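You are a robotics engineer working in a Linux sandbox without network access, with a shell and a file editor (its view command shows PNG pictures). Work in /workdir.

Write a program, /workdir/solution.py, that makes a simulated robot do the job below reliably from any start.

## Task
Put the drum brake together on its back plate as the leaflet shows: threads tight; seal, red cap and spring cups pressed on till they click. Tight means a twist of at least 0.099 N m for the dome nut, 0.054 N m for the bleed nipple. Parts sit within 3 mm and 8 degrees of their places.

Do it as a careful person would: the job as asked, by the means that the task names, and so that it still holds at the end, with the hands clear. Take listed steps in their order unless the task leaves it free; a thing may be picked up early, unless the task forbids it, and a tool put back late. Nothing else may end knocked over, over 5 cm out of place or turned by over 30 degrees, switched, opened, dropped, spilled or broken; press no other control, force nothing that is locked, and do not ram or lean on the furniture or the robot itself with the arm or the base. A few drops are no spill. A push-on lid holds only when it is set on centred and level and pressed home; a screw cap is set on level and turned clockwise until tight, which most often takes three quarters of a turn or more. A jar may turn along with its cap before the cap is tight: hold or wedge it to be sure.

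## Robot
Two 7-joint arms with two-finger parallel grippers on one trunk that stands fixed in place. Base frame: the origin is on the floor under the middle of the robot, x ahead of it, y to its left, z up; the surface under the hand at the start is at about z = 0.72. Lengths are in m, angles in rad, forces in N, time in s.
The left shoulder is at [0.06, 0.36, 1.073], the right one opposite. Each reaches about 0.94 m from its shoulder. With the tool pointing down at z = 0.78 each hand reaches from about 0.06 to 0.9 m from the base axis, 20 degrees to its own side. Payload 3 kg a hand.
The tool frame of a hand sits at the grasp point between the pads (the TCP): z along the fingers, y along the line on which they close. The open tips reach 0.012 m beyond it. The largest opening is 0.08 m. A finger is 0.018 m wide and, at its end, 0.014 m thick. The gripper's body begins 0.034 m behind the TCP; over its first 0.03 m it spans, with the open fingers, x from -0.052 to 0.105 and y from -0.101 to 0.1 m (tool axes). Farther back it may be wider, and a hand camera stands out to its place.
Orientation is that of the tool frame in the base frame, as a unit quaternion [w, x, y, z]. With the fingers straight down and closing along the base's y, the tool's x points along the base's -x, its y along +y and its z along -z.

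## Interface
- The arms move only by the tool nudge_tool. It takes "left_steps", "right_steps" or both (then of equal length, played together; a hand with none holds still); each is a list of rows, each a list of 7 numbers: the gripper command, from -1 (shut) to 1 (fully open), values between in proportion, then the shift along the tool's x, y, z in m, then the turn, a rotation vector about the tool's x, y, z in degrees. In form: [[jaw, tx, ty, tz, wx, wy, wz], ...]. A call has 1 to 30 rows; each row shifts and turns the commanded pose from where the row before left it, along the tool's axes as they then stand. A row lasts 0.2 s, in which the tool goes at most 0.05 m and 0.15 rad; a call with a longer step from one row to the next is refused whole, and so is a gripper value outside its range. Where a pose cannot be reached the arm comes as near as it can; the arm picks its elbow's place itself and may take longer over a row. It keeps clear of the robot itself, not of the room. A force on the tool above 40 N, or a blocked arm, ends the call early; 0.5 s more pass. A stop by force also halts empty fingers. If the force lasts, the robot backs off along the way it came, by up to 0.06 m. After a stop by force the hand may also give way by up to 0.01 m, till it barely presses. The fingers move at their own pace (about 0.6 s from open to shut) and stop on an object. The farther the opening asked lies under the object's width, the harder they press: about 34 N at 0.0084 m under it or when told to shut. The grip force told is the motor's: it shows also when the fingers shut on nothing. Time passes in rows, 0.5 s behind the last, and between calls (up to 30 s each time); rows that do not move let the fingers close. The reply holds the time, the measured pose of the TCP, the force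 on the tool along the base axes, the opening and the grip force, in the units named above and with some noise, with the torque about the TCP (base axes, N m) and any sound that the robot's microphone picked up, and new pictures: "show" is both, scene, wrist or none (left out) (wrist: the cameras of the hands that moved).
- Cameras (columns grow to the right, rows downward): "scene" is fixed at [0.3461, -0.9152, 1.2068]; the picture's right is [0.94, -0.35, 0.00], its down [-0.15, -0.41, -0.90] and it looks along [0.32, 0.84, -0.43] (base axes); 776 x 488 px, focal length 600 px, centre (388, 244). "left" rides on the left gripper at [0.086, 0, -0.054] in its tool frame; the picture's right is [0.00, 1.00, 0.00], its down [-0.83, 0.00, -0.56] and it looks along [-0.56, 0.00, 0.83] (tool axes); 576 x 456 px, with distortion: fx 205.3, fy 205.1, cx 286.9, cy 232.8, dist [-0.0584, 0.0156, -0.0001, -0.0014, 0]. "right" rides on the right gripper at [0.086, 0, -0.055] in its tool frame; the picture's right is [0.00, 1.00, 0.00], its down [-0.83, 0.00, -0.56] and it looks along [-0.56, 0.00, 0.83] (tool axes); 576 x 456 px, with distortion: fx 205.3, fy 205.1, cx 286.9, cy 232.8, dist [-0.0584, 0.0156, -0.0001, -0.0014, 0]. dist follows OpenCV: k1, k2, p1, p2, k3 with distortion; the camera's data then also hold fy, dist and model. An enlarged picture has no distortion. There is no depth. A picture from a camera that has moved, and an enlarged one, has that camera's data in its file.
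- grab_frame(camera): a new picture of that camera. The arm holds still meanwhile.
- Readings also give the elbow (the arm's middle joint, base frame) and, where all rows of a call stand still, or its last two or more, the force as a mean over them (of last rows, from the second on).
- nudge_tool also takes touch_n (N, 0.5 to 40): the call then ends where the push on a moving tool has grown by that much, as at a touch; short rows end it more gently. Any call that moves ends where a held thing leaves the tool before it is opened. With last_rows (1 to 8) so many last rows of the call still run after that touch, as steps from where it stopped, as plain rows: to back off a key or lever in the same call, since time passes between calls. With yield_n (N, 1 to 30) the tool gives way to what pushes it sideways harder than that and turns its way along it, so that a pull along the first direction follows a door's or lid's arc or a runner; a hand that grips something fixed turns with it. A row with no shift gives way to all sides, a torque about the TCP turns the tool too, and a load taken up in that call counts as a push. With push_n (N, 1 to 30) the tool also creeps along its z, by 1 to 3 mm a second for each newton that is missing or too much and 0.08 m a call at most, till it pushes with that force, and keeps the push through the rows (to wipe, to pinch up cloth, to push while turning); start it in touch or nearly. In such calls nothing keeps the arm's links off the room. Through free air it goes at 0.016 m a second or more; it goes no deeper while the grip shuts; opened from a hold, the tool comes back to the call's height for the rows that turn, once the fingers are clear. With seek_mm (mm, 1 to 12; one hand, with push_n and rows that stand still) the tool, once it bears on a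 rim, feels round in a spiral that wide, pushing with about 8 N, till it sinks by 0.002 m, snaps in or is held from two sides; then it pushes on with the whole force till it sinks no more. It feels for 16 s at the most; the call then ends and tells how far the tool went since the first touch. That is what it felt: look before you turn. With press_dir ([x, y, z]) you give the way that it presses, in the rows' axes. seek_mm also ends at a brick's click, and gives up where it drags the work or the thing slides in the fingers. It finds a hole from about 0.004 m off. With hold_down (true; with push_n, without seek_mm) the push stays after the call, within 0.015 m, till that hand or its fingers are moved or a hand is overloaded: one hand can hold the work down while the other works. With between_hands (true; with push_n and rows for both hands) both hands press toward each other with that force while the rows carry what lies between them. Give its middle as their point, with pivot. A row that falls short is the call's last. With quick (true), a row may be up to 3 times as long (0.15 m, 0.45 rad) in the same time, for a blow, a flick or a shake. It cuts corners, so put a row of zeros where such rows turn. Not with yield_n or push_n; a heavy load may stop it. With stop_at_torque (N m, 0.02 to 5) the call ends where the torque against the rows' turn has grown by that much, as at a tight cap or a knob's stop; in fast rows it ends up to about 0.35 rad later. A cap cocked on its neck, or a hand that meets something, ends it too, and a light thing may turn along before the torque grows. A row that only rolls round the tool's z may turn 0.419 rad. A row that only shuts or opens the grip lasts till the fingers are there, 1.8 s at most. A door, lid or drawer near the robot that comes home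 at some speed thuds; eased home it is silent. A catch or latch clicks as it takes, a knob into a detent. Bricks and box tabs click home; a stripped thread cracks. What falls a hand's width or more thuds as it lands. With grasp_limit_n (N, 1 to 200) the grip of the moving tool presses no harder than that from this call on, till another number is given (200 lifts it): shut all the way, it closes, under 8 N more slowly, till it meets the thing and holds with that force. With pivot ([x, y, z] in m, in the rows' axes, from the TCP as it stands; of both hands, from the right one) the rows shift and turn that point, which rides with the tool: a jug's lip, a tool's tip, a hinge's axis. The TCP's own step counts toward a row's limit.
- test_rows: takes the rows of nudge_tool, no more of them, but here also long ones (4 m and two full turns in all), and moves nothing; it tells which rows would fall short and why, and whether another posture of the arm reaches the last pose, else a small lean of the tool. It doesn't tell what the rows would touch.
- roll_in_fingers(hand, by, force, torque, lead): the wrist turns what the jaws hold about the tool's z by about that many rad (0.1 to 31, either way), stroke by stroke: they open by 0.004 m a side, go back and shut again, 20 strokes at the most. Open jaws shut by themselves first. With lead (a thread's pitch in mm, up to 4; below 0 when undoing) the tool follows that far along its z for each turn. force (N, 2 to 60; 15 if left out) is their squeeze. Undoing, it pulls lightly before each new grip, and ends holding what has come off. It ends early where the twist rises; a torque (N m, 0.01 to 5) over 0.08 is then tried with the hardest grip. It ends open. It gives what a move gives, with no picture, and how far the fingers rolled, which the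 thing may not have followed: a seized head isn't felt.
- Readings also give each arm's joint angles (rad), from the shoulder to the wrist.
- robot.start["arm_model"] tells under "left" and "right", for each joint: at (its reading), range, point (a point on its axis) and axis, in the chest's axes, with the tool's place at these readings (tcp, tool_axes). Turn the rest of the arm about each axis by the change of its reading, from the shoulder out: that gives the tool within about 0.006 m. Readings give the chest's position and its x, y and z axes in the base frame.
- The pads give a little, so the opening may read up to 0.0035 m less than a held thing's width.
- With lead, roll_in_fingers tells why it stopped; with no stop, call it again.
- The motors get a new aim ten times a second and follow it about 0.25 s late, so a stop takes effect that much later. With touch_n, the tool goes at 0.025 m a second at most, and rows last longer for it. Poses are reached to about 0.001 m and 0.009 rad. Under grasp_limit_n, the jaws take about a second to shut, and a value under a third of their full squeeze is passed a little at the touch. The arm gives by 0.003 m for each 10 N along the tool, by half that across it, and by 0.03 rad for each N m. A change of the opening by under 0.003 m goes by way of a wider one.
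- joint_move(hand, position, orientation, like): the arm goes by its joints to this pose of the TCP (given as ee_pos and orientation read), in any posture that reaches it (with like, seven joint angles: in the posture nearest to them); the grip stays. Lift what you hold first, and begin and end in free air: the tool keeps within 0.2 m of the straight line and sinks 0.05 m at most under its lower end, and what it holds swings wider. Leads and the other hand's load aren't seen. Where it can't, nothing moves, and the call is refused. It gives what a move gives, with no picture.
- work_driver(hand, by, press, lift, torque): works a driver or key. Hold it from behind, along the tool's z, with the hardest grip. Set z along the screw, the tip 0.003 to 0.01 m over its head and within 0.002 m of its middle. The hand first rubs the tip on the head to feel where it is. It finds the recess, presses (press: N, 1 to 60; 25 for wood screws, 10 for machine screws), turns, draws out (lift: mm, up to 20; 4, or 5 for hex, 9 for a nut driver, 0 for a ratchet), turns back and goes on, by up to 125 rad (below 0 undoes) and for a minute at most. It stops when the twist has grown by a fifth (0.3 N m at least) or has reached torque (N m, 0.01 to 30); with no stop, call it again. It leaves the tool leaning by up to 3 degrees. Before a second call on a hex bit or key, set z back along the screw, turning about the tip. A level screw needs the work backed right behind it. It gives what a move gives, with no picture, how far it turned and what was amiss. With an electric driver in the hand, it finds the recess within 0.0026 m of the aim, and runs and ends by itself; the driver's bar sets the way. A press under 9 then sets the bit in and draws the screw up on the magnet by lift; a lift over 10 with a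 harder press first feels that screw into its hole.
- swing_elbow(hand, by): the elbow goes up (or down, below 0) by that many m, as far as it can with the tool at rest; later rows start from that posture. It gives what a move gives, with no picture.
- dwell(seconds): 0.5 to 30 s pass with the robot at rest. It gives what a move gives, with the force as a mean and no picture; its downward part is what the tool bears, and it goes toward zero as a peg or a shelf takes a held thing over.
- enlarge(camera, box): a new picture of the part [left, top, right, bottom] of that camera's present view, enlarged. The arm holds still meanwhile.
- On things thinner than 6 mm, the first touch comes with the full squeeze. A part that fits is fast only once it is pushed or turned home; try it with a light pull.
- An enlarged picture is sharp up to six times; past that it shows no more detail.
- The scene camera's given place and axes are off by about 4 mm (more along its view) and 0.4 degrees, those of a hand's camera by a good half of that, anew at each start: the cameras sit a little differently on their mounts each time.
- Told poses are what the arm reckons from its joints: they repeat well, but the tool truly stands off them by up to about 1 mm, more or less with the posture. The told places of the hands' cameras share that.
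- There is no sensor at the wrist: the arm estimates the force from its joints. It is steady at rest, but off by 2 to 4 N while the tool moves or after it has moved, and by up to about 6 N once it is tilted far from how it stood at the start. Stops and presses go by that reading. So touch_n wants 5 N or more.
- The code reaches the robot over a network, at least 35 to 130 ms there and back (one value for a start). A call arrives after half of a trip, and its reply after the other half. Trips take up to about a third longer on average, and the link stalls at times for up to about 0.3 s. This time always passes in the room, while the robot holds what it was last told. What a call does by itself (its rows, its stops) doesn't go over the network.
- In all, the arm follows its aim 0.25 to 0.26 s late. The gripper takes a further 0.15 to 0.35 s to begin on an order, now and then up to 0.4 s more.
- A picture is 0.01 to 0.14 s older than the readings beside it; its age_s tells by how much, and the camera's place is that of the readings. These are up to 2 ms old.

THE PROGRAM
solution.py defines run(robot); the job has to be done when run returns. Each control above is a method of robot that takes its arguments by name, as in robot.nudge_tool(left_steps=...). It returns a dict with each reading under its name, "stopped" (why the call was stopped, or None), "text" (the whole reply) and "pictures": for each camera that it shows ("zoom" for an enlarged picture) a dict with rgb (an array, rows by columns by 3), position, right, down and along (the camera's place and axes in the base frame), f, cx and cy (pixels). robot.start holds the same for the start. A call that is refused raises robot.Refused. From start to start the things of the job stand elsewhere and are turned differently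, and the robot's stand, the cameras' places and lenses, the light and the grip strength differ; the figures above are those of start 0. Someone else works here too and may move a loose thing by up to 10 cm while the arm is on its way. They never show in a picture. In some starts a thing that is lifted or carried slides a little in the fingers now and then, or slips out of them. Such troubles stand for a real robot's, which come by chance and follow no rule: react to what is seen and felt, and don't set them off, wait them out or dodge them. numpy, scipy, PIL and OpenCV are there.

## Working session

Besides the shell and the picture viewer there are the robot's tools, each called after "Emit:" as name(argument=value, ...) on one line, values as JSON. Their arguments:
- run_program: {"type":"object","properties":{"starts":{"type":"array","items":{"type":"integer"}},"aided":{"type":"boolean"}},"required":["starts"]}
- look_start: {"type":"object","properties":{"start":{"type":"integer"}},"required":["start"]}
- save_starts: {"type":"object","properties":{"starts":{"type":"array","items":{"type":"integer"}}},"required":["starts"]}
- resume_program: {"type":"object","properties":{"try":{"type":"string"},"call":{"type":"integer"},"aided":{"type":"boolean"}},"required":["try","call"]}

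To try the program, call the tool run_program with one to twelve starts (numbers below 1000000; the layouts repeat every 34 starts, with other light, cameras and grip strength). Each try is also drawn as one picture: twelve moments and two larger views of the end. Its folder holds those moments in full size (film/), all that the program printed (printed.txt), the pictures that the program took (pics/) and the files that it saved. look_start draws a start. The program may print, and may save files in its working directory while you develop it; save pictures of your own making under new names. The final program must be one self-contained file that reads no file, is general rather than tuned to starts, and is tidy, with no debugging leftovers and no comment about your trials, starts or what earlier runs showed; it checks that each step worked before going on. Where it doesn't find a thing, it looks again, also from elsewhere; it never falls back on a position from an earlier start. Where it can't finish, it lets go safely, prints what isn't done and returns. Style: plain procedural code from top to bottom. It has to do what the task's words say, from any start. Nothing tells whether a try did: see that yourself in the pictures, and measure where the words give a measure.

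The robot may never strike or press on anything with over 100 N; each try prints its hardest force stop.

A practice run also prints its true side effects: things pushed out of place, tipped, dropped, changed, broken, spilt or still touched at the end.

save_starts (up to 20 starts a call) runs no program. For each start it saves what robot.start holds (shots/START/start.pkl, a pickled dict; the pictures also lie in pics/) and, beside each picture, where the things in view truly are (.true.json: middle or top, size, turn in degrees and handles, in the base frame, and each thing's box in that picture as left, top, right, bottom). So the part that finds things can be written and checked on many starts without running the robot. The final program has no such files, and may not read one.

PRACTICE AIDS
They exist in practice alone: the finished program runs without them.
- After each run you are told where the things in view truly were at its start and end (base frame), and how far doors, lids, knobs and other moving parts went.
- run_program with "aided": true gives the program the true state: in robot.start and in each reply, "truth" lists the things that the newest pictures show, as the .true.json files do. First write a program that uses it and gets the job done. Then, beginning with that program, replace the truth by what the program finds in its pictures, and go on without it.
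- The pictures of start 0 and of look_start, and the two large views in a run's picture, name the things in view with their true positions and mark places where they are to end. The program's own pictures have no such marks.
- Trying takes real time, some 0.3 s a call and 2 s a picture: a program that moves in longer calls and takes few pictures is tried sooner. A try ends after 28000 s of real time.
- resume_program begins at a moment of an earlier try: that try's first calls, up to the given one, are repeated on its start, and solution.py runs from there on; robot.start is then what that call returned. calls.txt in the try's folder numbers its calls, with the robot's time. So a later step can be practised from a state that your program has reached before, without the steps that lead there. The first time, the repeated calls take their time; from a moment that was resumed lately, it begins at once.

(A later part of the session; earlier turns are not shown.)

View /workdir/dev/scenes0.png

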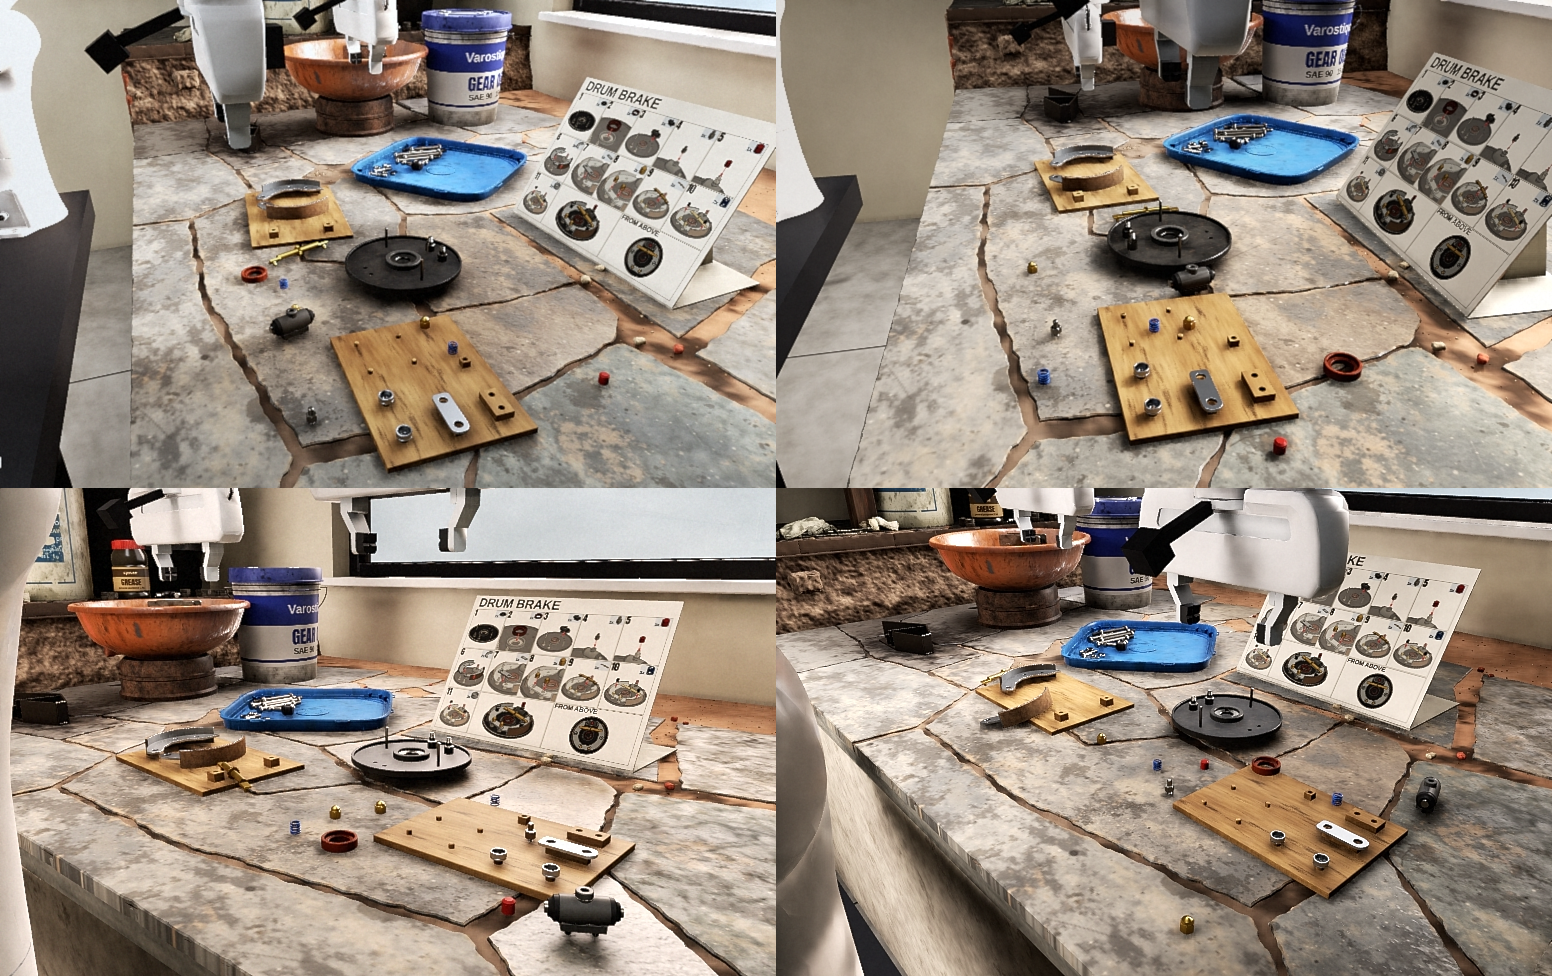

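View /workdir/dev/scenes4.png

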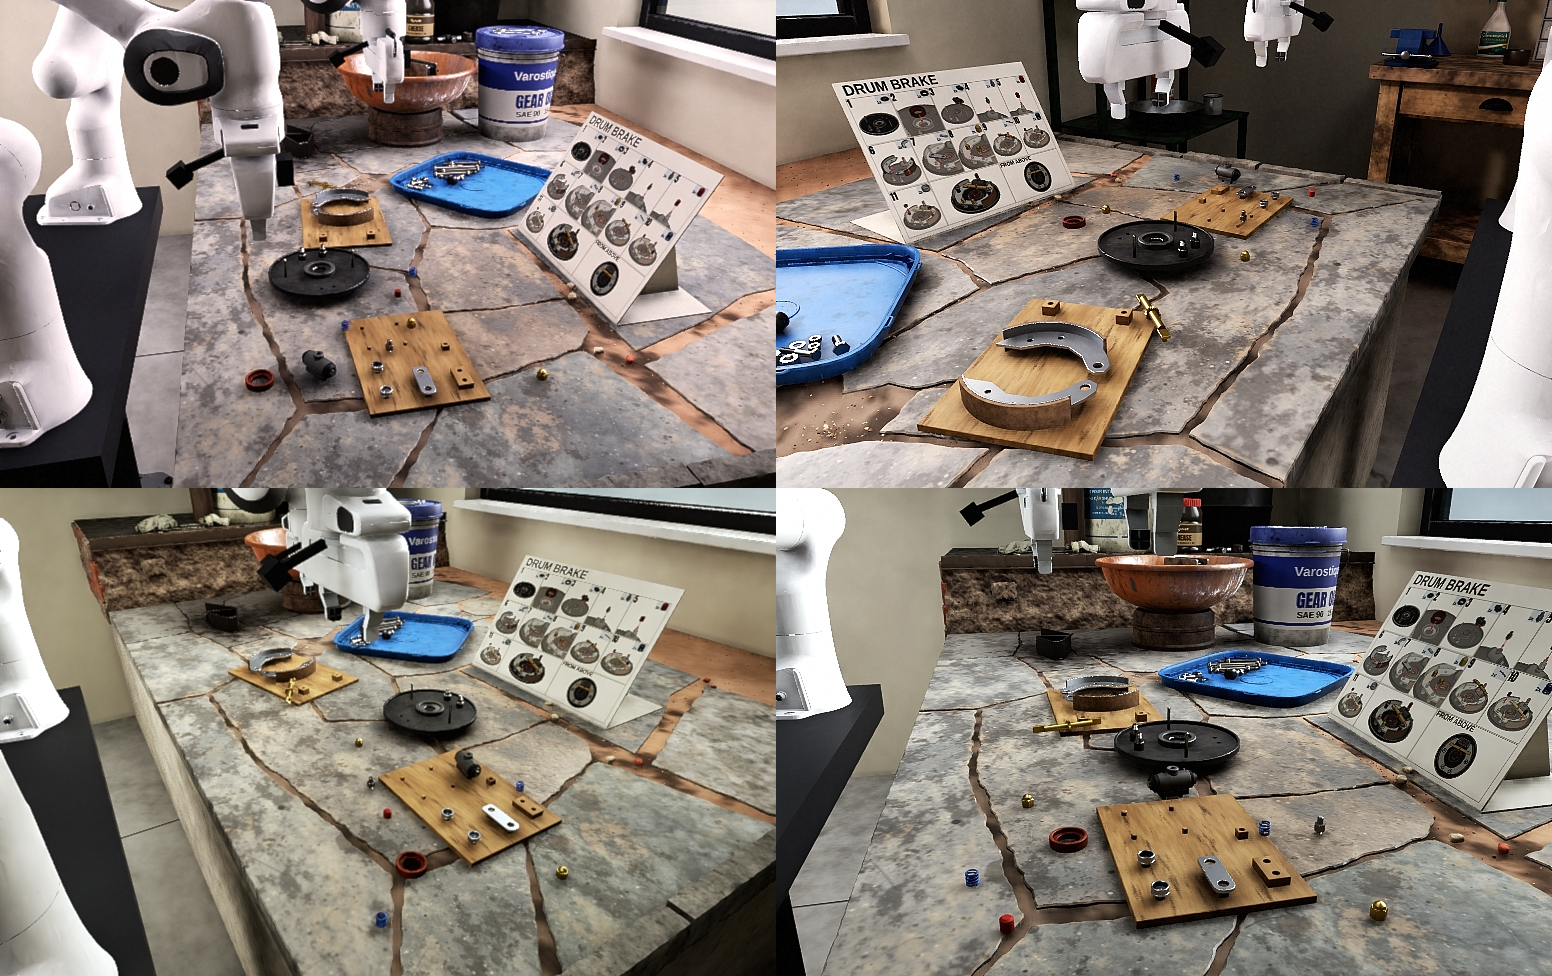

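```bash
cd /workdir; cat > dev/tr.py <<'EOF'
import json,pickle
def truth(s):
    T={}
    for c in ('scene','left','right'):
        j=json.load(open(f'/workdir/shots/{s}/pics/000_{c}.true.json'))
        if isinstance(j,list): j=j[0]
        for t in j['things']:
            T[(t['name'],tuple(t['centre']))]=t
    return [T[k] for k in sorted(T)]
EOF
cd dev; head -c 300 ../shots/0/pics/000_left.true.json; echo; python3 - <<'EOF'
from tr import *
import collections
D=collections.defaultdict(list)
for s in range(20):
    T=truth(s)
    print(s,len(T),end='; ')
    for t in T: D[t['name']].append((s,t['centre'],t['yaw'],t['tilt'],t['foot_top_z'],t['size']))
for k in D:
    print('\n',k, set(tuple(x[5]) for x in D[k]))
    for x in D[k]: print('  ',*x[:5])
EOF
```

```text
{"time_s": 0.0, "things": [{"name": "brake back plate", "centre": [0.681, -0.092, 0.75], "size": [0.196, 0.196, 0.06], "yaw": 95.0, "tilt": 0, "foot_top_z": [0.72, 0.78], "box": [167, 103, 280, 215]}, {"name": "brake shoe", "centre": [0.576, 0.311, 0.744], "size": [0.078, 0.148, 0.03], "yaw": 84.0, 
0 16; 1 16; 2 16; 3 16; 4 16; 5 16; 6 16; 7 16; 8 16; 9 16; 10 16; 11 16; 12 16; 13 16; 14 16; 15 16; 16 16; 17 16; 18 16; 19 16; 
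 adjuster strut {(0.12, 0.02, 0.023)}
   0 [0.531, 0.04, 0.729] 19.0 50 [0.714, 0.744]
   1 [0.689, 0.212, 0.731] 5.0 0 [0.72, 0.743]
   2 [0.589, 0.132, 0.738] -107.0 3 [0.723, 0.753]
   3 [0.648, 0.457, 0.731] -169.0 0 [0.72, 0.743]
   4 [0.579, 0.428, 0.731] 132.0 0 [0.72, 0.743]
   5 [0.502, 0.266, 0.737] 139.0 0 [0.726, 0.749]
   6 [0.563, 0.209, 0.74] -118.0 135 [0.725, 0.755]
   7 [0.513, 0.134, 0.739] -168.0 99 [0.727, 0.751]
   8 [0.589, 0.251, 0.74] -180.0 0 [0.729, 0.752]
   9 [0.635, 0.298, 0.745] -76.0 18 [0.717, 0.774]
   10 [0.512, 0.338, 0.744] 178.0 15 [0.717, 0.77]
   11 [0.617, 0.14, 0.738] -149.0 63 [0.724, 0.752]
   12 [0.625, 0.176, 0.746] 3.0 0 [0.735, 0.758]
   13 [0.584, 0.347, 0.746] 1.0 0 [0.735, 0.758]
   14 [0.652, 0.203, 0.729] -5.0 50 [0.714, 0.744]
   15 [0.514, 0.167, 0.738] -17.0 36 [0.721, 0.755]
   16 [0.643, 0.169, 0.738] 150.0 3 [0.723, 0.753]
   17 [0.632, 0.12, 0.745] 0.0 5 [0.728, 0.761]
   18 [0.755, 0.106, 0.731] 163.0 0 [0.72, 0.743]
   19 [0.451, 0.406, 0.729] -108.0 63 [0.715, 0.743]

 anchor link {(0.066, 0.022, 0.004)}
   0 [0.594, -0.449, 0.741] -92.0 0 [0.739, 0.743]
   1 [0.655, -0.283, 0.741] -90.0 0 [0.739, 0.743]
   2 [0.655, -0.383, 0.741] -90.0 0 [0.739, 0.743]
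   3 [0.638, -0.378, 0.741] -91.0 0 [0.739, 0.743]
   4 [0.605, -0.433, 0.741] -90.0 0 [0.739, 0.743]
   5 [0.605, -0.283, 0.741] -90.0 0 [0.739, 0.743]
   6 [0.655, -0.383, 0.741] -90.0 0 [0.739, 0.743]
   7 [0.605, -0.383, 0.741] -90.0 0 [0.739, 0.743]
   8 [0.605, -0.283, 0.741] -90.0 0 [0.739, 0.743]
   9 [0.605, -0.283, 0.741] -90.0 0 [0.739, 0.743]
   10 [0.605, -0.233, 0.741] -90.0 0 [0.739, 0.743]
   11 [0.705, -0.383, 0.741] -90.0 0 [0.739, 0.743]
   12 [0.632, -0.383, 0.741] -91.0 0 [0.739, 0.743]
   13 [0.603, -0.233, 0.741] -90.0 0 [0.739, 0.743]
   14 [0.705, -0.283, 0.741] -90.0 0 [0.739, 0.743]
   15 [0.605, -0.383, 0.741] -90.0 0 [0.739, 0.743]
   16 [0.705, -0.383, 0.741] -90.0 0 [0.739, 0.743]
   17 [0.655, -0.433, 0.741] -90.0 0 [0.739, 0.743]
   18 [0.655, -0.333, 0.741] -90.0 0 [0.739, 0.743]
   19 [0.605, -0.283, 0.741] -90.0 0 [0.739, 0.743]

 bleed nipple {(0.014, 0.012, 0.023)}
   0 [0.448, -0.385, 0.731] -38.0 0 [0.72, 0.743]
   1 [0.508, -0.116, 0.731] 171.0 0 [0.72, 0.743]
   2 [0.669, -0.329, 0.74] -155.0 0 [0.729, 0.752]
   3 [0.576, -0.138, 0.731] -32.0 0 [0.72, 0.743]
   4 [0.575, -0.333, 0.74] 83.0 0 [0.729, 0.752]
   5 [0.547, -0.135, 0.74] 107.0 0 [0.729, 0.752]
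   6 [0.543, -0.189, 0.731] -146.0 0 [0.72, 0.743]
   7 [0.764, -0.293, 0.731] -122.0 0 [0.72, 0.743]
   8 [0.727, -0.342, 0.731] 158.0 0 [0.72, 0.743]
   9 [0.706, -0.229, 0.731] 123.0 0 [0.72, 0.743]
   10 [0.449, -0.259, 0.731] -57.0 0 [0.72, 0.743]
   11 [0.761, -0.121, 0.731] -178.0 0 [0.72, 0.743]
   12 [0.657, -0.147, 0.731] 133.0 0 [0.72, 0.743]
   13 [0.674, -0.301, 0.731] 127.0 0 [0.72, 0.743]
   14 [0.593, -0.083, 0.726] 147.0 90 [0.717, 0.735]
   15 [0.74, -0.243, 0.731] -64.0 0 [0.72, 0.743]
   16 [0.617, -0.246, 0.74] -25.0 0 [0.729, 0.752]
   17 [0.501, -0.239, 0.731] 111.0 0 [0.72, 0.743]
   18 [0.621, -0.174, 0.74] 97.0 0 [0.729, 0.752]
   19 [0.669, -0.237, 0.74] 170.0 0 [0.729, 0.752]

 brake back plate {(0.196, 0.196, 0.06)}
   0 [0.681, -0.092, 0.75] 95.0 0 [0.72, 0.78]
   1 [0.7, 0.08, 0.75] -90.0 0 [0.72, 0.78]
   2 [0.824, -0.027, 0.75] 78.0 0 [0.72, 0.78]
   3 [0.808, -0.043, 0.75] 179.0 0 [0.72, 0.78]
   4 [0.499, -0.062, 0.75] -174.0 0 [0.72, 0.78]
   5 [0.618, 0.065, 0.75] -90.0 0 [0.72, 0.78]
   6 [0.773, -0.04, 0.75] 91.0 0 [0.72, 0.78]
   7 [0.668, 0.0, 0.75] -93.0 0 [0.72, 0.78]
   8 [0.702, 0.111, 0.75] 178.0 0 [0.72, 0.78]
   9 [0.768, 0.055, 0.75] 6.0 0 [0.72, 0.78]
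   10 [0.621, 0.154, 0.75] -176.0 0 [0.72, 0.78]
   11 [0.595, -0.037, 0.75] 76.0 0 [0.72, 0.78]
   12 [0.696, 0.011, 0.75] 89.0 0 [0.72, 0.78]
   13 [0.58, 0.15, 0.75] -71.0 0 [0.72, 0.78]
   14 [0.776, 0.099, 0.75] -90.0 0 [0.72, 0.78]
   15 [0.647, 0.021, 0.75] -93.0 0 [0.72, 0.78]
   16 [0.82, -0.027, 0.75] 93.0 0 [0.72, 0.78]
   17 [0.757, -0.061, 0.75] -150.0 0 [0.72, 0.78]
   18 [0.545, 0.033, 0.75] 24.0 0 [0.72, 0.78]
   19 [0.68, 0.081, 0.75] 83.0 0 [0.72, 0.78]

 brake shoe {(0.078, 0.148, 0.03)}
   0 [0.566, 0.219, 0.744] -96.0 0 [0.729, 0.759]
   0 [0.576, 0.311, 0.744] 84.0 180 [0.729, 0.759]
   1 [0.608, 0.497, 0.744] 97.0 180 [0.729, 0.759]
   1 [0.609, 0.373, 0.744] -77.0 0 [0.729, 0.759]
   2 [0.627, 0.25, 0.744] -93.0 0 [0.729, 0.759]
   2 [0.632, 0.342, 0.744] 87.0 180 [0.729, 0.759]
   3 [0.568, 0.25, 0.738] -80.0 14 [0.708, 0.768]
   3 [0.655, 0.368, 0.744] 90.0 180 [0.729, 0.759]
   4 [0.59, 0.205, 0.744] -95.0 0 [0.729, 0.759]
   4 [0.597, 0.296, 0.744] 85.0 180 [0.729, 0.759]
   5 [0.523, 0.491, 0.744] 107.0 180 [0.729, 0.759]
   5 [0.55, 0.404, 0.744] -73.0 0 [0.729, 0.759]
   6 [0.592, 0.407, 0.744] 106.0 180 [0.729, 0.759]
   6 [0.617, 0.319, 0.744] -74.0 0 [0.729, 0.759]
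   7 [0.593, 0.268, 0.744] -90.0 0 [0.729, 0.759]
   7 [0.593, 0.36, 0.744] 91.0 180 [0.729, 0.759]
   8 [0.558, 0.474, 0.744] 93.0 180 [0.729, 0.759]
   8 [0.563, 0.382, 0.744] -87.0 0 [0.729, 0.759]
   9 [0.499, 0.352, 0.744] -75.0 0 [0.729, 0.759]
   9 [0.52, 0.48, 0.744] 110.0 180 [0.729, 0.759]
   10 [0.578, 0.53, 0.744] 92.0 180 [0.729, 0.759]
   10 [0.582, 0.438, 0.744] -88.0 0 [0.729, 0.759]
   11 [0.657, 0.245, 0.744] -96.0 0 [0.729, 0.759]
   11 [0.667, 0.336, 0.744] 84.0 180 [0.729, 0.759]
   12 [0.607, 0.265, 0.744] -74.0 0 [0.729, 0.759]
   12 [0.614, 0.372, 0.744] 93.0 180 [0.729, 0.759]
   13 [0.58, 0.544, 0.744] 91.0 180 [0.729, 0.759]
   13 [0.582, 0.452, 0.744] -89.0 0 [0.729, 0.759]
   14 [0.634, 0.478, 0.744] 102.0 180 [0.729, 0.759]
   14 [0.653, 0.388, 0.744] -78.0 0 [0.729, 0.759]
   15 [0.605, 0.276, 0.744] -90.0 0 [0.729, 0.759]
   15 [0.605, 0.368, 0.744] 90.0 180 [0.729, 0.759]
   16 [0.689, 0.302, 0.744] -93.0 0 [0.729, 0.759]
   16 [0.693, 0.394, 0.744] 87.0 180 [0.729, 0.759]
   17 [0.609, 0.231, 0.744] -91.0 0 [0.729, 0.759]
   17 [0.61, 0.323, 0.744] 89.0 180 [0.729, 0.759]
   18 [0.655, 0.272, 0.745] -141.0 1 [0.729, 0.76]
   18 [0.655, 0.418, 0.744] 90.0 180 [0.729, 0.759]
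   19 [0.574, 0.265, 0.745] 94.0 1 [0.728, 0.762]
   19 [0.605, 0.468, 0.744] 90.0 180 [0.729, 0.759]

 dome nut {(0.016, 0.014, 0.017)}
   0 [0.483, -0.148, 0.728] 121.0 0 [0.72, 0.737]
   0 [0.645, -0.263, 0.737] 8.0 0 [0.729, 0.746]
   1 [0.486, 0.058, 0.728] -155.0 0 [0.72, 0.737]
   1 [0.672, -0.148, 0.737] 36.0 0 [0.729, 0.746]
   2 [0.592, -0.084, 0.728] 32.0 0 [0.72, 0.737]
   2 [0.645, -0.117, 0.728] -60.0 0 [0.72, 0.737]
   3 [0.403, -0.344, 0.728] -81.0 0 [0.72, 0.737]
   3 [0.609, 0.062, 0.728] -153.0 0 [0.72, 0.737]
   4 [0.628, -0.269, 0.737] -27.0 0 [0.729, 0.746]
   4 [0.791, -0.44, 0.728] 91.0 0 [0.72, 0.737]
   5 [0.482, 0.005, 0.728] -112.0 0 [0.72, 0.737]
   5 [0.813, -0.063, 0.728] -81.0 0 [0.72, 0.737]
   6 [0.595, -0.055, 0.728] -15.0 0 [0.72, 0.737]
   6 [0.658, -0.501, 0.728] -97.0 0 [0.72, 0.737]
   7 [0.432, -0.134, 0.728] -83.0 0 [0.72, 0.737]
   7 [0.741, -0.459, 0.728] 161.0 0 [0.72, 0.737]
   8 [0.572, -0.083, 0.737] -166.0 0 [0.729, 0.746]
   8 [0.65, -0.177, 0.737] -161.0 0 [0.729, 0.746]
   9 [0.376, -0.279, 0.728] -150.0 0 [0.72, 0.737]
   9 [0.396, -0.076, 0.728] 162.0 0 [0.72, 0.737]
   10 [0.618, 0.015, 0.728] -178.0 0 [0.72, 0.737]
   10 [0.816, 0.097, 0.728] 120.0 0 [0.72, 0.737]
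   11 [0.578, -0.257, 0.728] 157.0 0 [0.72, 0.737]
   11 [0.742, -0.422, 0.737] 7.0 0 [0.729, 0.746]
   12 [0.628, -0.216, 0.737] -110.0 0 [0.729, 0.746]
   12 [0.67, -0.249, 0.737] -171.0 0 [0.729, 0.746]
   13 [0.452, -0.211, 0.728] -164.0 0 [0.72, 0.737]
   13 [0.799, -0.258, 0.728] -24.0 0 [0.72, 0.737]
   14 [0.772, -0.381, 0.728] 150.0 0 [0.72, 0.737]
   14 [0.778, -0.062, 0.728] 141.0 0 [0.72, 0.737]
   15 [0.456, -0.341, 0.728] 143.0 0 [0.72, 0.737]
   15 [0.661, -0.308, 0.737] 176.0 0 [0.729, 0.746]
   16 [0.618, -0.091, 0.728] 63.0 0 [0.72, 0.737]
   16 [0.865, -0.17, 0.728] -50.0 0 [0.72, 0.737]
   17 [0.648, -0.216, 0.728] 3.0 90 [0.718, 0.738]
   17 [0.716, -0.182, 0.727] 71.0 90 [0.716, 0.737]
   18 [0.616, -0.111, 0.727] 161.0 90 [0.716, 0.737]
   18 [0.795, -0.226, 0.728] 100.0 0 [0.72, 0.737]
   19 [0.522, -0.144, 0.737] 77.0 0 [0.729, 0.746]
   19 [0.657, -0.138, 0.737] -164.0 0 [0.729, 0.746]

 dust cap {(0.013, 0.013, 0.014)}
   0 [0.809, -0.448, 0.727] -2.0 0 [0.72, 0.734]
   1 [0.708, -0.363, 0.727] 35.0 0 [0.72, 0.734]
   2 [0.524, -0.386, 0.727] -63.0 0 [0.72, 0.734]
   3 [0.669, -0.121, 0.727] 53.0 0 [0.72, 0.734]
   4 [0.634, -0.149, 0.727] 105.0 0 [0.72, 0.734]
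   5 [0.493, -0.38, 0.727] 72.0 0 [0.72, 0.734]
   6 [0.526, -0.269, 0.727] 142.0 0 [0.72, 0.734]
   7 [0.401, -0.398, 0.727] -54.0 0 [0.72, 0.734]
   8 [0.487, -0.093, 0.727] 9.0 0 [0.72, 0.734]
   9 [0.568, -0.363, 0.727] -133.0 0 [0.72, 0.734]
   10 [0.488, -0.131, 0.727] 70.0 0 [0.72, 0.734]
   11 [0.925, -0.346, 0.727] -145.0 0 [0.72, 0.734]
   12 [0.567, -0.122, 0.727] 110.0 0 [0.72, 0.734]
   13 [0.673, -0.001, 0.727] 25.0 0 [0.72, 0.734]
   14 [0.56, -0.241, 0.727] 24.0 0 [0.72, 0.734]
   15 [0.48, -0.266, 0.727] -36.0 0 [0.72, 0.734]
   16 [0.66, -0.085, 0.727] -139.0 0 [0.72, 0.734]
   17 [0.529, -0.308, 0.727] -73.0 0 [0.72, 0.734]
   18 [0.747, 0.002, 0.727] -118.0 0 [0.72, 0.734]
   19 [0.837, -0.01, 0.727] 117.0 0 [0.72, 0.734]

 hub seal {(0.043, 0.042, 0.012)}
   0 [0.444, -0.011, 0.726] 166.0 0 [0.72, 0.732]
   1 [0.826, -0.261, 0.726] 44.0 0 [0.72, 0.732]
   2 [0.531, -0.152, 0.726] 57.0 0 [0.72, 0.732]
   3 [0.722, -0.198, 0.735] -50.0 0 [0.729, 0.741]
   4 [0.368, -0.36, 0.726] 25.0 0 [0.72, 0.732]
   5 [0.826, 0.024, 0.726] 108.0 0 [0.72, 0.732]
   6 [0.495, -0.381, 0.726] -69.0 0 [0.72, 0.732]
   7 [0.472, -0.249, 0.726] -9.0 0 [0.72, 0.732]
   8 [0.542, 0.023, 0.726] -171.0 0 [0.72, 0.732]
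   9 [0.438, 0.039, 0.726] 18.0 0 [0.72, 0.732]
   10 [0.775, -0.028, 0.726] 89.0 0 [0.72, 0.732]
   11 [0.777, -0.027, 0.726] 86.0 0 [0.72, 0.732]
   12 [0.869, -0.114, 0.726] 23.0 0 [0.72, 0.732]
   13 [0.468, -0.061, 0.726] -67.0 0 [0.72, 0.732]
   14 [0.57, 0.014, 0.726] 87.0 0 [0.72, 0.732]
   15 [0.63, -0.225, 0.735] -94.0 0 [0.729, 0.741]
   16 [0.841, -0.436, 0.726] -101.0 0 [0.72, 0.732]
   17 [0.475, -0.369, 0.726] 109.0 0 [0.72, 0.732]
   18 [0.715, -0.249, 0.735] 170.0 0 [0.729, 0.741]
   19 [0.42, -0.214, 0.726] 59.0 0 [0.72, 0.732]

 spring board {(0.25, 0.18, 0.019)}
   0 [0.597, -0.366, 0.729] -92.0 0 [0.72, 0.739]
   3 [0.64, -0.295, 0.729] -91.0 0 [0.72, 0.739]
   5 [0.605, -0.2, 0.729] -90.0 0 [0.72, 0.739]
   7 [0.605, -0.3, 0.729] -90.0 0 [0.72, 0.739]
   8 [0.605, -0.2, 0.729] -90.0 0 [0.72, 0.739]
   10 [0.605, -0.15, 0.729] -90.0 0 [0.72, 0.739]
   13 [0.603, -0.15, 0.729] -90.0 0 [0.72, 0.739]
   19 [0.605, -0.2, 0.729] -90.0 0 [0.72, 0.739]

 spring cup {(0.018, 0.018, 0.008)}
   0 [0.534, -0.457, 0.739] -92.0 0 [0.735, 0.743]
   0 [0.536, -0.395, 0.739] -92.0 0 [0.735, 0.743]
   1 [0.595, -0.293, 0.739] -90.0 0 [0.735, 0.743]
   1 [0.595, -0.231, 0.739] -90.0 0 [0.735, 0.743]
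   2 [0.595, -0.393, 0.739] -90.0 0 [0.735, 0.743]
   2 [0.595, -0.331, 0.739] -90.0 0 [0.735, 0.743]
   3 [0.578, -0.387, 0.739] -91.0 0 [0.735, 0.743]
   3 [0.579, -0.325, 0.739] -91.0 0 [0.735, 0.743]
   4 [0.545, -0.443, 0.739] -90.0 0 [0.735, 0.743]
   4 [0.545, -0.381, 0.739] -90.0 0 [0.735, 0.743]
   5 [0.545, -0.293, 0.739] -90.0 0 [0.735, 0.743]
   5 [0.545, -0.231, 0.739] -90.0 0 [0.735, 0.743]
   6 [0.595, -0.393, 0.739] -90.0 0 [0.735, 0.743]
   6 [0.595, -0.331, 0.739] -90.0 0 [0.735, 0.743]
   7 [0.545, -0.393, 0.739] -90.0 0 [0.735, 0.743]
   7 [0.545, -0.331, 0.739] -90.0 0 [0.735, 0.743]
   8 [0.545, -0.293, 0.739] -90.0 0 [0.735, 0.743]
   8 [0.545, -0.231, 0.739] -90.0 0 [0.735, 0.743]
   9 [0.545, -0.293, 0.739] -90.0 0 [0.735, 0.743]
   9 [0.545, -0.231, 0.739] -90.0 0 [0.735, 0.743]
   10 [0.545, -0.243, 0.739] -90.0 0 [0.735, 0.743]
   10 [0.545, -0.181, 0.739] -90.0 0 [0.735, 0.743]
   11 [0.645, -0.393, 0.739] -90.0 0 [0.735, 0.743]
   11 [0.645, -0.331, 0.739] -90.0 0 [0.735, 0.743]
   12 [0.571, -0.392, 0.739] -91.0 0 [0.735, 0.743]
   12 [0.573, -0.33, 0.739] -91.0 0 [0.735, 0.743]
   13 [0.543, -0.243, 0.739] -90.0 0 [0.735, 0.743]
   13 [0.543, -0.181, 0.739] -90.0 0 [0.735, 0.743]
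   14 [0.645, -0.293, 0.739] -90.0 0 [0.735, 0.743]
   14 [0.645, -0.231, 0.739] -90.0 0 [0.735, 0.743]
   15 [0.545, -0.393, 0.739] -90.0 0 [0.735, 0.743]
   15 [0.545, -0.331, 0.739] -90.0 0 [0.735, 0.743]
   16 [0.645, -0.393, 0.739] -90.0 0 [0.735, 0.743]
   16 [0.645, -0.331, 0.739] -90.0 0 [0.735, 0.743]
   17 [0.595, -0.443, 0.739] -90.0 0 [0.735, 0.743]
   17 [0.595, -0.381, 0.739] -90.0 0 [0.735, 0.743]
   18 [0.595, -0.343, 0.739] -90.0 0 [0.735, 0.743]
   18 [0.595, -0.281, 0.739] -90.0 0 [0.735, 0.743]
   19 [0.545, -0.293, 0.739] -90.0 0 [0.735, 0.743]
   19 [0.545, -0.231, 0.739] -90.0 0 [0.735, 0.743]

 steady spring {(0.013, 0.013, 0.014)}
   0 [0.483, -0.062, 0.727] -6.0 0 [0.72, 0.734]
   0 [0.655, -0.332, 0.736] -26.0 0 [0.729, 0.743]
   1 [0.488, -0.204, 0.727] -135.0 0 [0.72, 0.734]
   1 [0.628, -0.144, 0.736] -95.0 0 [0.729, 0.743]
   2 [0.524, -0.082, 0.727] 111.0 0 [0.72, 0.734]
   2 [0.77, -0.219, 0.727] -42.0 0 [0.72, 0.734]
   3 [0.614, -0.072, 0.727] -43.0 0 [0.72, 0.734]
   3 [0.715, -0.325, 0.736] 12.0 0 [0.729, 0.743]
   4 [0.517, -0.252, 0.736] -53.0 0 [0.729, 0.743]
   4 [0.682, -0.072, 0.727] 41.0 0 [0.72, 0.734]
   5 [0.433, -0.21, 0.727] 105.0 0 [0.72, 0.734]
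   5 [0.804, -0.333, 0.727] -177.0 0 [0.72, 0.734]
   6 [0.411, -0.44, 0.727] -38.0 0 [0.72, 0.734]
   6 [0.744, -0.334, 0.736] 179.0 0 [0.729, 0.743]
   7 [0.368, -0.31, 0.727] -50.0 0 [0.72, 0.734]
   7 [0.694, -0.293, 0.736] -157.0 0 [0.729, 0.743]
   8 [0.84, -0.222, 0.727] 4.0 0 [0.72, 0.734]
   8 [0.852, -0.188, 0.727] -9.0 0 [0.72, 0.734]
   9 [0.548, -0.134, 0.736] -173.0 0 [0.729, 0.743]
   9 [0.84, -0.076, 0.727] -18.0 0 [0.72, 0.734]
   10 [0.398, -0.241, 0.727] 150.0 0 [0.72, 0.734]
   10 [0.481, -0.063, 0.727] 40.0 0 [0.72, 0.734]
   11 [0.797, 0.076, 0.727] 81.0 0 [0.72, 0.734]
   11 [0.888, -0.14, 0.727] 147.0 0 [0.72, 0.734]
   12 [0.537, -0.041, 0.727] 93.0 0 [0.72, 0.734]
   12 [0.56, 0.043, 0.727] 134.0 0 [0.72, 0.734]
   13 [0.657, -0.047, 0.736] -76.0 0 [0.729, 0.743]
   13 [0.709, -0.115, 0.727] 32.0 0 [0.72, 0.734]
   14 [0.525, 0.211, 0.727] 111.0 0 [0.72, 0.734]
   14 [0.765, -0.162, 0.736] -124.0 0 [0.729, 0.743]
   15 [0.478, -0.049, 0.727] 137.0 0 [0.72, 0.734]
   15 [0.512, -0.135, 0.727] -76.0 0 [0.72, 0.734]
   16 [0.666, -0.264, 0.736] 44.0 0 [0.729, 0.743]
   16 [0.782, -0.484, 0.727] -137.0 0 [0.72, 0.734]
   17 [0.5, -0.102, 0.727] 122.0 0 [0.72, 0.734]
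   17 [0.577, -0.197, 0.727] 68.0 0 [0.72, 0.734]
   18 [0.556, -0.123, 0.726] 89.0 90 [0.718, 0.735]
   18 [0.834, 0.042, 0.727] 84.0 0 [0.72, 0.734]
   19 [0.584, -0.105, 0.736] 159.0 0 [0.729, 0.743]
   19 [0.698, 0.214, 0.727] -9.0 0 [0.72, 0.734]

 wheel cylinder {(0.068, 0.026, 0.044)}
   0 [0.467, -0.205, 0.742] -165.0 0 [0.72, 0.764]
   1 [0.7, -0.056, 0.742] -169.0 0 [0.72, 0.764]
   2 [0.531, -0.457, 0.742] -58.0 0 [0.72, 0.764]
   3 [0.807, -0.408, 0.742] -164.0 0 [0.72, 0.764]
   4 [0.458, -0.363, 0.742] -57.0 0 [0.72, 0.764]
   5 [0.693, -0.375, 0.742] 167.0 0 [0.72, 0.764]
   6 [0.696, -0.255, 0.751] 78.0 0 [0.729, 0.773]
   7 [0.62, -0.154, 0.742] 6.0 0 [0.72, 0.764]
   8 [0.478, -0.248, 0.742] -166.0 0 [0.72, 0.764]
   9 [0.663, -0.353, 0.742] -96.0 0 [0.72, 0.764]
   10 [0.637, -0.144, 0.751] 67.0 0 [0.729, 0.773]
   11 [0.746, -0.255, 0.751] -173.0 0 [0.729, 0.773]
   12 [0.631, -0.274, 0.751] 91.0 0 [0.729, 0.773]
   13 [0.547, -0.317, 0.742] 112.0 0 [0.72, 0.764]
   14 [0.679, -0.372, 0.742] -90.0 0 [0.72, 0.764]
   15 [0.744, -0.174, 0.742] 134.0 0 [0.72, 0.764]
   16 [0.596, -0.435, 0.742] -82.0 0 [0.72, 0.764]
   17 [0.802, -0.262, 0.742] 31.0 0 [0.72, 0.764]
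   18 [0.517, -0.316, 0.742] 52.0 0 [0.72, 0.764]
   19 [0.497, -0.024, 0.742] 37.0 0 [0.72, 0.764]

 shoe board {(0.28, 0.19, 0.023)}
   1 [0.618, 0.41, 0.731] -83.0 0 [0.72, 0.743]
   2 [0.627, 0.254, 0.731] -93.0 0 [0.72, 0.743]
   4 [0.59, 0.209, 0.731] -95.0 0 [0.72, 0.743]
   6 [0.616, 0.323, 0.731] -74.0 0 [0.72, 0.743]
   9 [0.549, 0.397, 0.731] -70.0 0 [0.72, 0.743]
   11 [0.657, 0.249, 0.731] -96.0 0 [0.72, 0.743]
   12 [0.619, 0.284, 0.731] -87.0 0 [0.72, 0.743]
   14 [0.652, 0.392, 0.731] -78.0 0 [0.72, 0.743]
   15 [0.605, 0.28, 0.731] -90.0 0 [0.72, 0.743]
   16 [0.688, 0.306, 0.731] -93.0 0 [0.72, 0.743]
   17 [0.609, 0.235, 0.731] -91.0 0 [0.72, 0.743]
   18 [0.655, 0.33, 0.731] -90.0 0 [0.72, 0.743]
```

View /workdir/dev/scenes8.png

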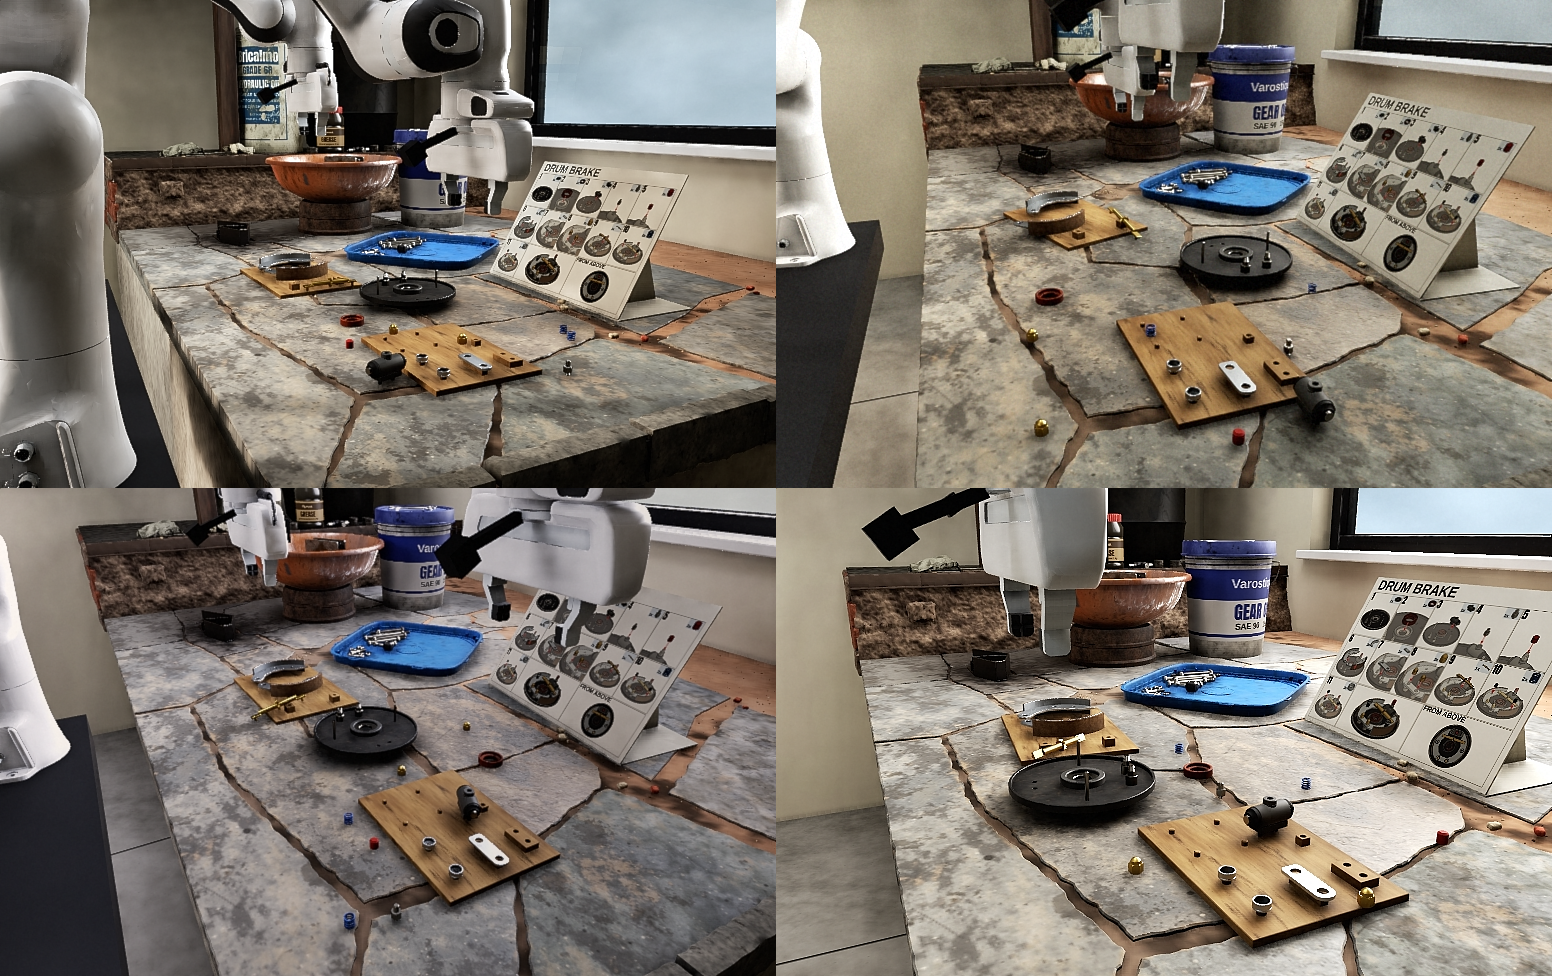

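```bash
cd /workdir; cat > dev/dl.py <<'EOF'
import numpy as np, pickle, time
from scipy.spatial.transform import Rotation as Rot
from PIL import Image
def qR(q): return Rot.from_quat([q[1],q[2],q[3],q[0]]).as_matrix()
def Rq(R):
    q=Rot.from_matrix(R).as_quat(); return [q[3],q[0],q[1],q[2]]
def rz(a): return Rot.from_euler('z',a,degrees=True).as_matrix()
def ry(a): return Rot.from_euler('y',a,degrees=True).as_matrix()
def rx(a): return Rot.from_euler('x',a,degrees=True).as_matrix()
DOWN=np.diag([-1.,1,-1])
def down(yaw,tilt=0): return rz(yaw)@DOWN@ry(tilt)
class D:
    def __init__(s,robot):
        s.r=robot; s.last=robot.start; s.jaw={'left':1,'right':1}; s.n=0; s.pics={}
    def pose(s,h): return np.array(s.last[h+'_ee_pos']),qR(s.last[h+'_orientation'])
    def call(s,name,**k):
        t=time.time()
        r=getattr(s.r,name)(**k)
        if 'left_ee_pos' in r or 'right_ee_pos' in r: s.last={**s.last,**r}
        s.dt=time.time()-t
        return r
    def rows(s,h,p,R,step=0.045,n=None):
        p0,R0=s.pose(h)
        rv=Rot.from_matrix(R0.T@R).as_rotvec()
        if n is None: n=max(1,int(np.ceil(max(np.linalg.norm(p-p0)/step,np.linalg.norm(rv)/0.14))))
        rows=[];Rc=R0
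        for i in range(n):
            rows.append([s.jaw[h],*(Rc.T@(p-p0)/n),*np.degrees(rv/n)])
            Rc=Rc@Rot.from_rotvec(rv/n).as_matrix()
        return [[float(x) for x in r] for r in rows]
    def move(s,h,p,R=None,step=0.045,n=None,v=True,**k):
        if R is None: R=s.pose(h)[1]
        p=np.array(p,float)
        rows=s.rows(h,p,R,step,n)
        for i in range(0,len(rows),30):
            r=s.call('nudge_tool',**{h+'_steps':rows[i:i+30]},**k)
            if r['stopped']: break
        p1,R1=s.pose(h)
        if v: print('move',h,np.round(p,4),'err mm',np.round((p1-p)*1e3,2),'deg',np.round(np.degrees(Rot.from_matrix(R1@R.T).as_rotvec()),2),'F',r.get(h+'_force'),r['stopped'],'t',r['time'],'wall %.1f'%s.dt)
        return r
    def grip(s,h,w,**k):
        s.jaw[h]=float(np.clip(w/0.04-1,-1,1))
        r=s.call('nudge_tool',**{h+'_steps':[[s.jaw[h],0,0,0,0,0,0]]},**k)
        print('grip',h,w,'->',r[h+'_grip_width'],r[h+'_gripper_force'],r['stopped'],'t',r['time'])
        return r
    def cam(s,h):
        c=s.r.start['pictures'].get(h) if 'pictures' in s.r.start else None
        p,R=s.pose(h)
        Rc=np.array([[0,1,0],[-0.8274,0,-0.5616],[-0.5616,0,0.8274]]).T
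        return p+R@np.array([0.086,0,-0.0545]),R@Rc
    def zoom(s,h,P,size,name):
        if h=='scene':
            c=s.sc; o=np.array(c['position']); R=np.array([c['right'],c['down'],c['along']]).T; f=c['f'];cx,cy=388,244;k=(0,0);W,H=776,488
        else:
            o,R=s.cam(h); f=205.3;cx,cy=286.9,232.8;k=(-0.0584,0.0156);W,H=576,456
        q=R.T@(np.array(P)-o); x=q[:2]/q[2]; r2=x@x; x=x*(1+k[0]*r2+k[1]*r2*r2)
        u,v=cx+f*x[0],cy+f*x[1]; hw=max(f*size/2/q[2],W/12*0.6); hh=hw*H/W
        hw=min(hw,W/2);hh=min(hh,H/2)
        u=np.clip(u,hw,W-hw);v=np.clip(v,hh,H-hh)
        r=s.call('enlarge',camera=h,box=[int(u-hw),int(v-hh),int(u+hw),int(v+hh)])
        z=r['pictures']['zoom']; s.save(z,name,h); return z
    def frame(s,h,name):
        r=s.call('grab_frame',camera=h); z=r['pictures'][h]; s.save(z,name,h); return z
    def save(s,z,name,h):
        Image.fromarray(z['rgb']).save(name+'.png')
        z=dict(z); z['hand']=h
        if h!='scene': z['tool']=s.pose(h)
        pickle.dump(z,open(name+'.pkl','wb'))
    def aim(s,h,P,dist,yaw,elev=56):
        R=down(yaw,56-elev)
        R=down(yaw,elev-56)
        al=R@np.array([-0.5616,0,0.8274])
        return s.move(h,np.array(P)-al*dist-R@np.array([0.086,0,-0.0545]),R)
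EOF
cat > solution.py <<'EOF'
import sys; sys.path.insert(0,'/workdir/dev')
from dl import *
def run(robot):
    import os; print(os.getcwd())
    d=D(robot)
    T={}
    for t in robot.start['truth']: T.setdefault(t['name'],[]).append(np.array(t['centre']))
    r=d.move('left',[0.5,0.35,1.0],down(0)); print(r['text'])
    P=T['brake back plate'][0]
    for i,(yaw,el) in enumerate([(0,56),(0,90),(60,56),(-60,56),(0,40)]):
        d.aim('right',P,0.25,yaw,el)
        print(d.cam('right'))
        z=d.zoom('right',P,0.26,f'plate{i}')
        print({k:v for k,v in z.items() if k!='rgb'},z['rgb'].shape,d.dt)
    d.frame('right','f0')
    d.zoom('right',P,0.06,'z6')
EOF
```

```text
(no output)
```

Emit:
run_program(starts=[0], aided=true)

```text
start 0: the program ran to its end; ended at 17 s after 13 calls; force stops 0; side effects: none; picture: runs/003_start0/film.png
truly, at the start (base frame, m): brake back plate middle [0.681, -0.092, 0.75], turned 95.0 degrees; brake shoe middle [0.576, 0.311, 0.744], turned 84.0 degrees; steady spring middle [0.655, -0.332, 0.736], turned -26.0 degrees; brake shoe middle [0.566, 0.219, 0.744], turned -96.0 degrees; steady spring middle [0.483, -0.062, 0.727], turned -6.0 degrees; adjuster strut middle [0.531, 0.04, 0.729], turned 19.0 degrees; anchor link middle [0.594, -0.449, 0.741], turned -92.0 degrees; wheel cylinder middle [0.467, -0.205, 0.742], turned -165.0 degrees; dome nut middle [0.483, -0.148, 0.728], turned 121.0 degrees; spring cup middle [0.536, -0.395, 0.739], turned -92.0 degrees; dome nut middle [0.645, -0.263, 0.737], turned 8.0 degrees; spring cup middle [0.534, -0.457, 0.739], turned -92.0 degrees; bleed nipple middle [0.448, -0.385, 0.731], turned -38.0 degrees; dust cap middle [0.809, -0.448,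 0.727], turned -2.0 degrees; hub seal middle [0.444, -0.011, 0.726], turned 166.0 degrees; spring board middle [0.597, -0.366, 0.729], turned -92.0 degrees
truly, at the end (base frame, m): brake back plate middle [0.681, -0.092, 0.75], turned 95.0 degrees; brake shoe middle [0.576, 0.311, 0.744], turned 84.0 degrees; steady spring middle [0.655, -0.332, 0.736], turned -26.0 degrees; brake shoe middle [0.566, 0.219, 0.744], turned -96.0 degrees; steady spring middle [0.483, -0.062, 0.727], turned -6.0 degrees; adjuster strut middle [0.531, 0.04, 0.729], turned 19.0 degrees; anchor link middle [0.594, -0.449, 0.741], turned -92.0 degrees; wheel cylinder middle [0.467, -0.205, 0.742], turned -165.0 degrees; dome nut middle [0.483, -0.148, 0.728], turned 121.0 degrees; spring cup middle [0.536, -0.395, 0.739], turned -92.0 degrees; dome nut middle [0.645, -0.263, 0.737], turned 8.0 degrees; spring cup middle [0.534, -0.457, 0.739], turned -92.0 degrees; bleed nipple middle [0.448, -0.385, 0.731], turned -38.0 degrees; dust cap middle [0.809, -0.448, 0.727], turned -2.0 degrees; hub seal middle [0.444, -0.011, 0.726], turned 166.0 degrees; shoe board middle [0.566, 0.223, 0.731], turned -96.0 degrees
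5e-01]), 'f': 537.8, 'cx': 289.6, 'cy': 225.2, 'age_s': 0.034} (454, 576, 3) 1.3386178016662598
move right [ 0.7211 -0.092   0.9067] err mm [-14.09  -0.3    0.38] deg [ 0.07 -5.29  0.22] F [0.5, -0.9, 1.2] None t 6.8 wall 1.8
(array([ 0.65775615, -0.09257914,  0.99621349]), array([[-3.87418301e-03,  9.95456182e-01,  9.50647218e-02],
       [ 9.99992004e-01,  3.76234506e-03,  1.35534514e-03],
       [ 9.91534970e-04,  9.50692125e-02, -9.95462798e-01]]))
{'position': array([ 0.658 , -0.0928,  0.9956]), 'right': array([-5.e-03,  1.e+00,  5.e-04]), 'down': array([0.9953, 0.0049, 0.0963]), 'along': array([ 0.0963,  0.001 , -0.9953]), 'f': 530.9, 'cx': 286.9, 'cy': 227.9, 'age_s': 0.015} (454, 576, 3) 1.6422910690307617
move right [ 0.6538 -0.1391  0.9024] err mm [-0.1  -0.19  0.05] deg [-0.2  -0.11 -0.1 ] F [0.0, 0.1, 0.1] None t 9.5 wall 2.3
(array([ 0.61046382, -0.21351537,  0.9570714 ]), array([[-0.86516691,  0.41380246,  0.2832844 ],
       [ 0.50147203,  0.71778651,  0.48300864],
       [-0.0034676 ,  0.55994229, -0.82851549]]))
{'position': array([ 0.6107, -0.2131,  0.9565]), 'right': array([-0.8646,  0.5026, -0.0031]), 'down': array([0.415 , 0.7173, 0.5598]), 'along': array([ 0.2835,  0.4827, -0.8286]), 'f': 537.3, 'cx': 286.8, 'cy': 227.9, 'age_s': 0.03} (454, 576, 3) 1.218724250793457
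move right [ 0.6538 -0.0449  0.9024] err mm [ 0.6  -0.31 -0.65] deg [ 0.06  0.1  -0.41] F [-1.3, -1.1, 0.3] None t 13.4 wall 3.3
(array([0.61203345, 0.02953191, 0.95634857]), array([[ 0.86961359,  0.40948305,  0.27584826],
       [ 0.4937319 , -0.72008353, -0.48754222],
       [-0.0010065 ,  0.56016842, -0.82836927]]))
{'position': array([0.6118, 0.0297, 0.9562]), 'right': array([ 0.8679,  0.4969, -0.001 ]), 'down': array([ 0.4121, -0.7188,  0.5599]), 'along': array([ 0.2775, -0.4862, -0.8285]), 'f': 537.0, 'cx': 288.1, 'cy': 227.9, 'age_s': 0.018} (454, 576, 3) 1.7003839015960693
move right [ 0.5867 -0.092   0.8815] err mm [-0.21  1.   -0.45] deg [ 0.18 -0.33  0.37] F [-0.7, 1.3, 1.3] None t 15.9 wall 1.9
(array([ 0.48865047, -0.09172405,  0.9091282 ]), array([[-0.0065062 ,  0.63617797,  0.7715054 ],
       [ 0.99997401,  0.00174189,  0.00699643],
       [ 0.00310714,  0.77153086, -0.63617277]]))
{'position': array([ 0.4889, -0.0914,  0.9091]), 'right': array([-0.0039,  1.    ,  0.0035]), 'down': array([ 6.372e-01, -2.000e-04,  7.707e-01]), 'along': array([ 0.7707,  0.0052, -0.6372]), 'f': 534.6, 'cx': 292.3, 'cy': 229.3, 'age_s': 0.023} (454, 576, 3) 1.2572808265686035
```

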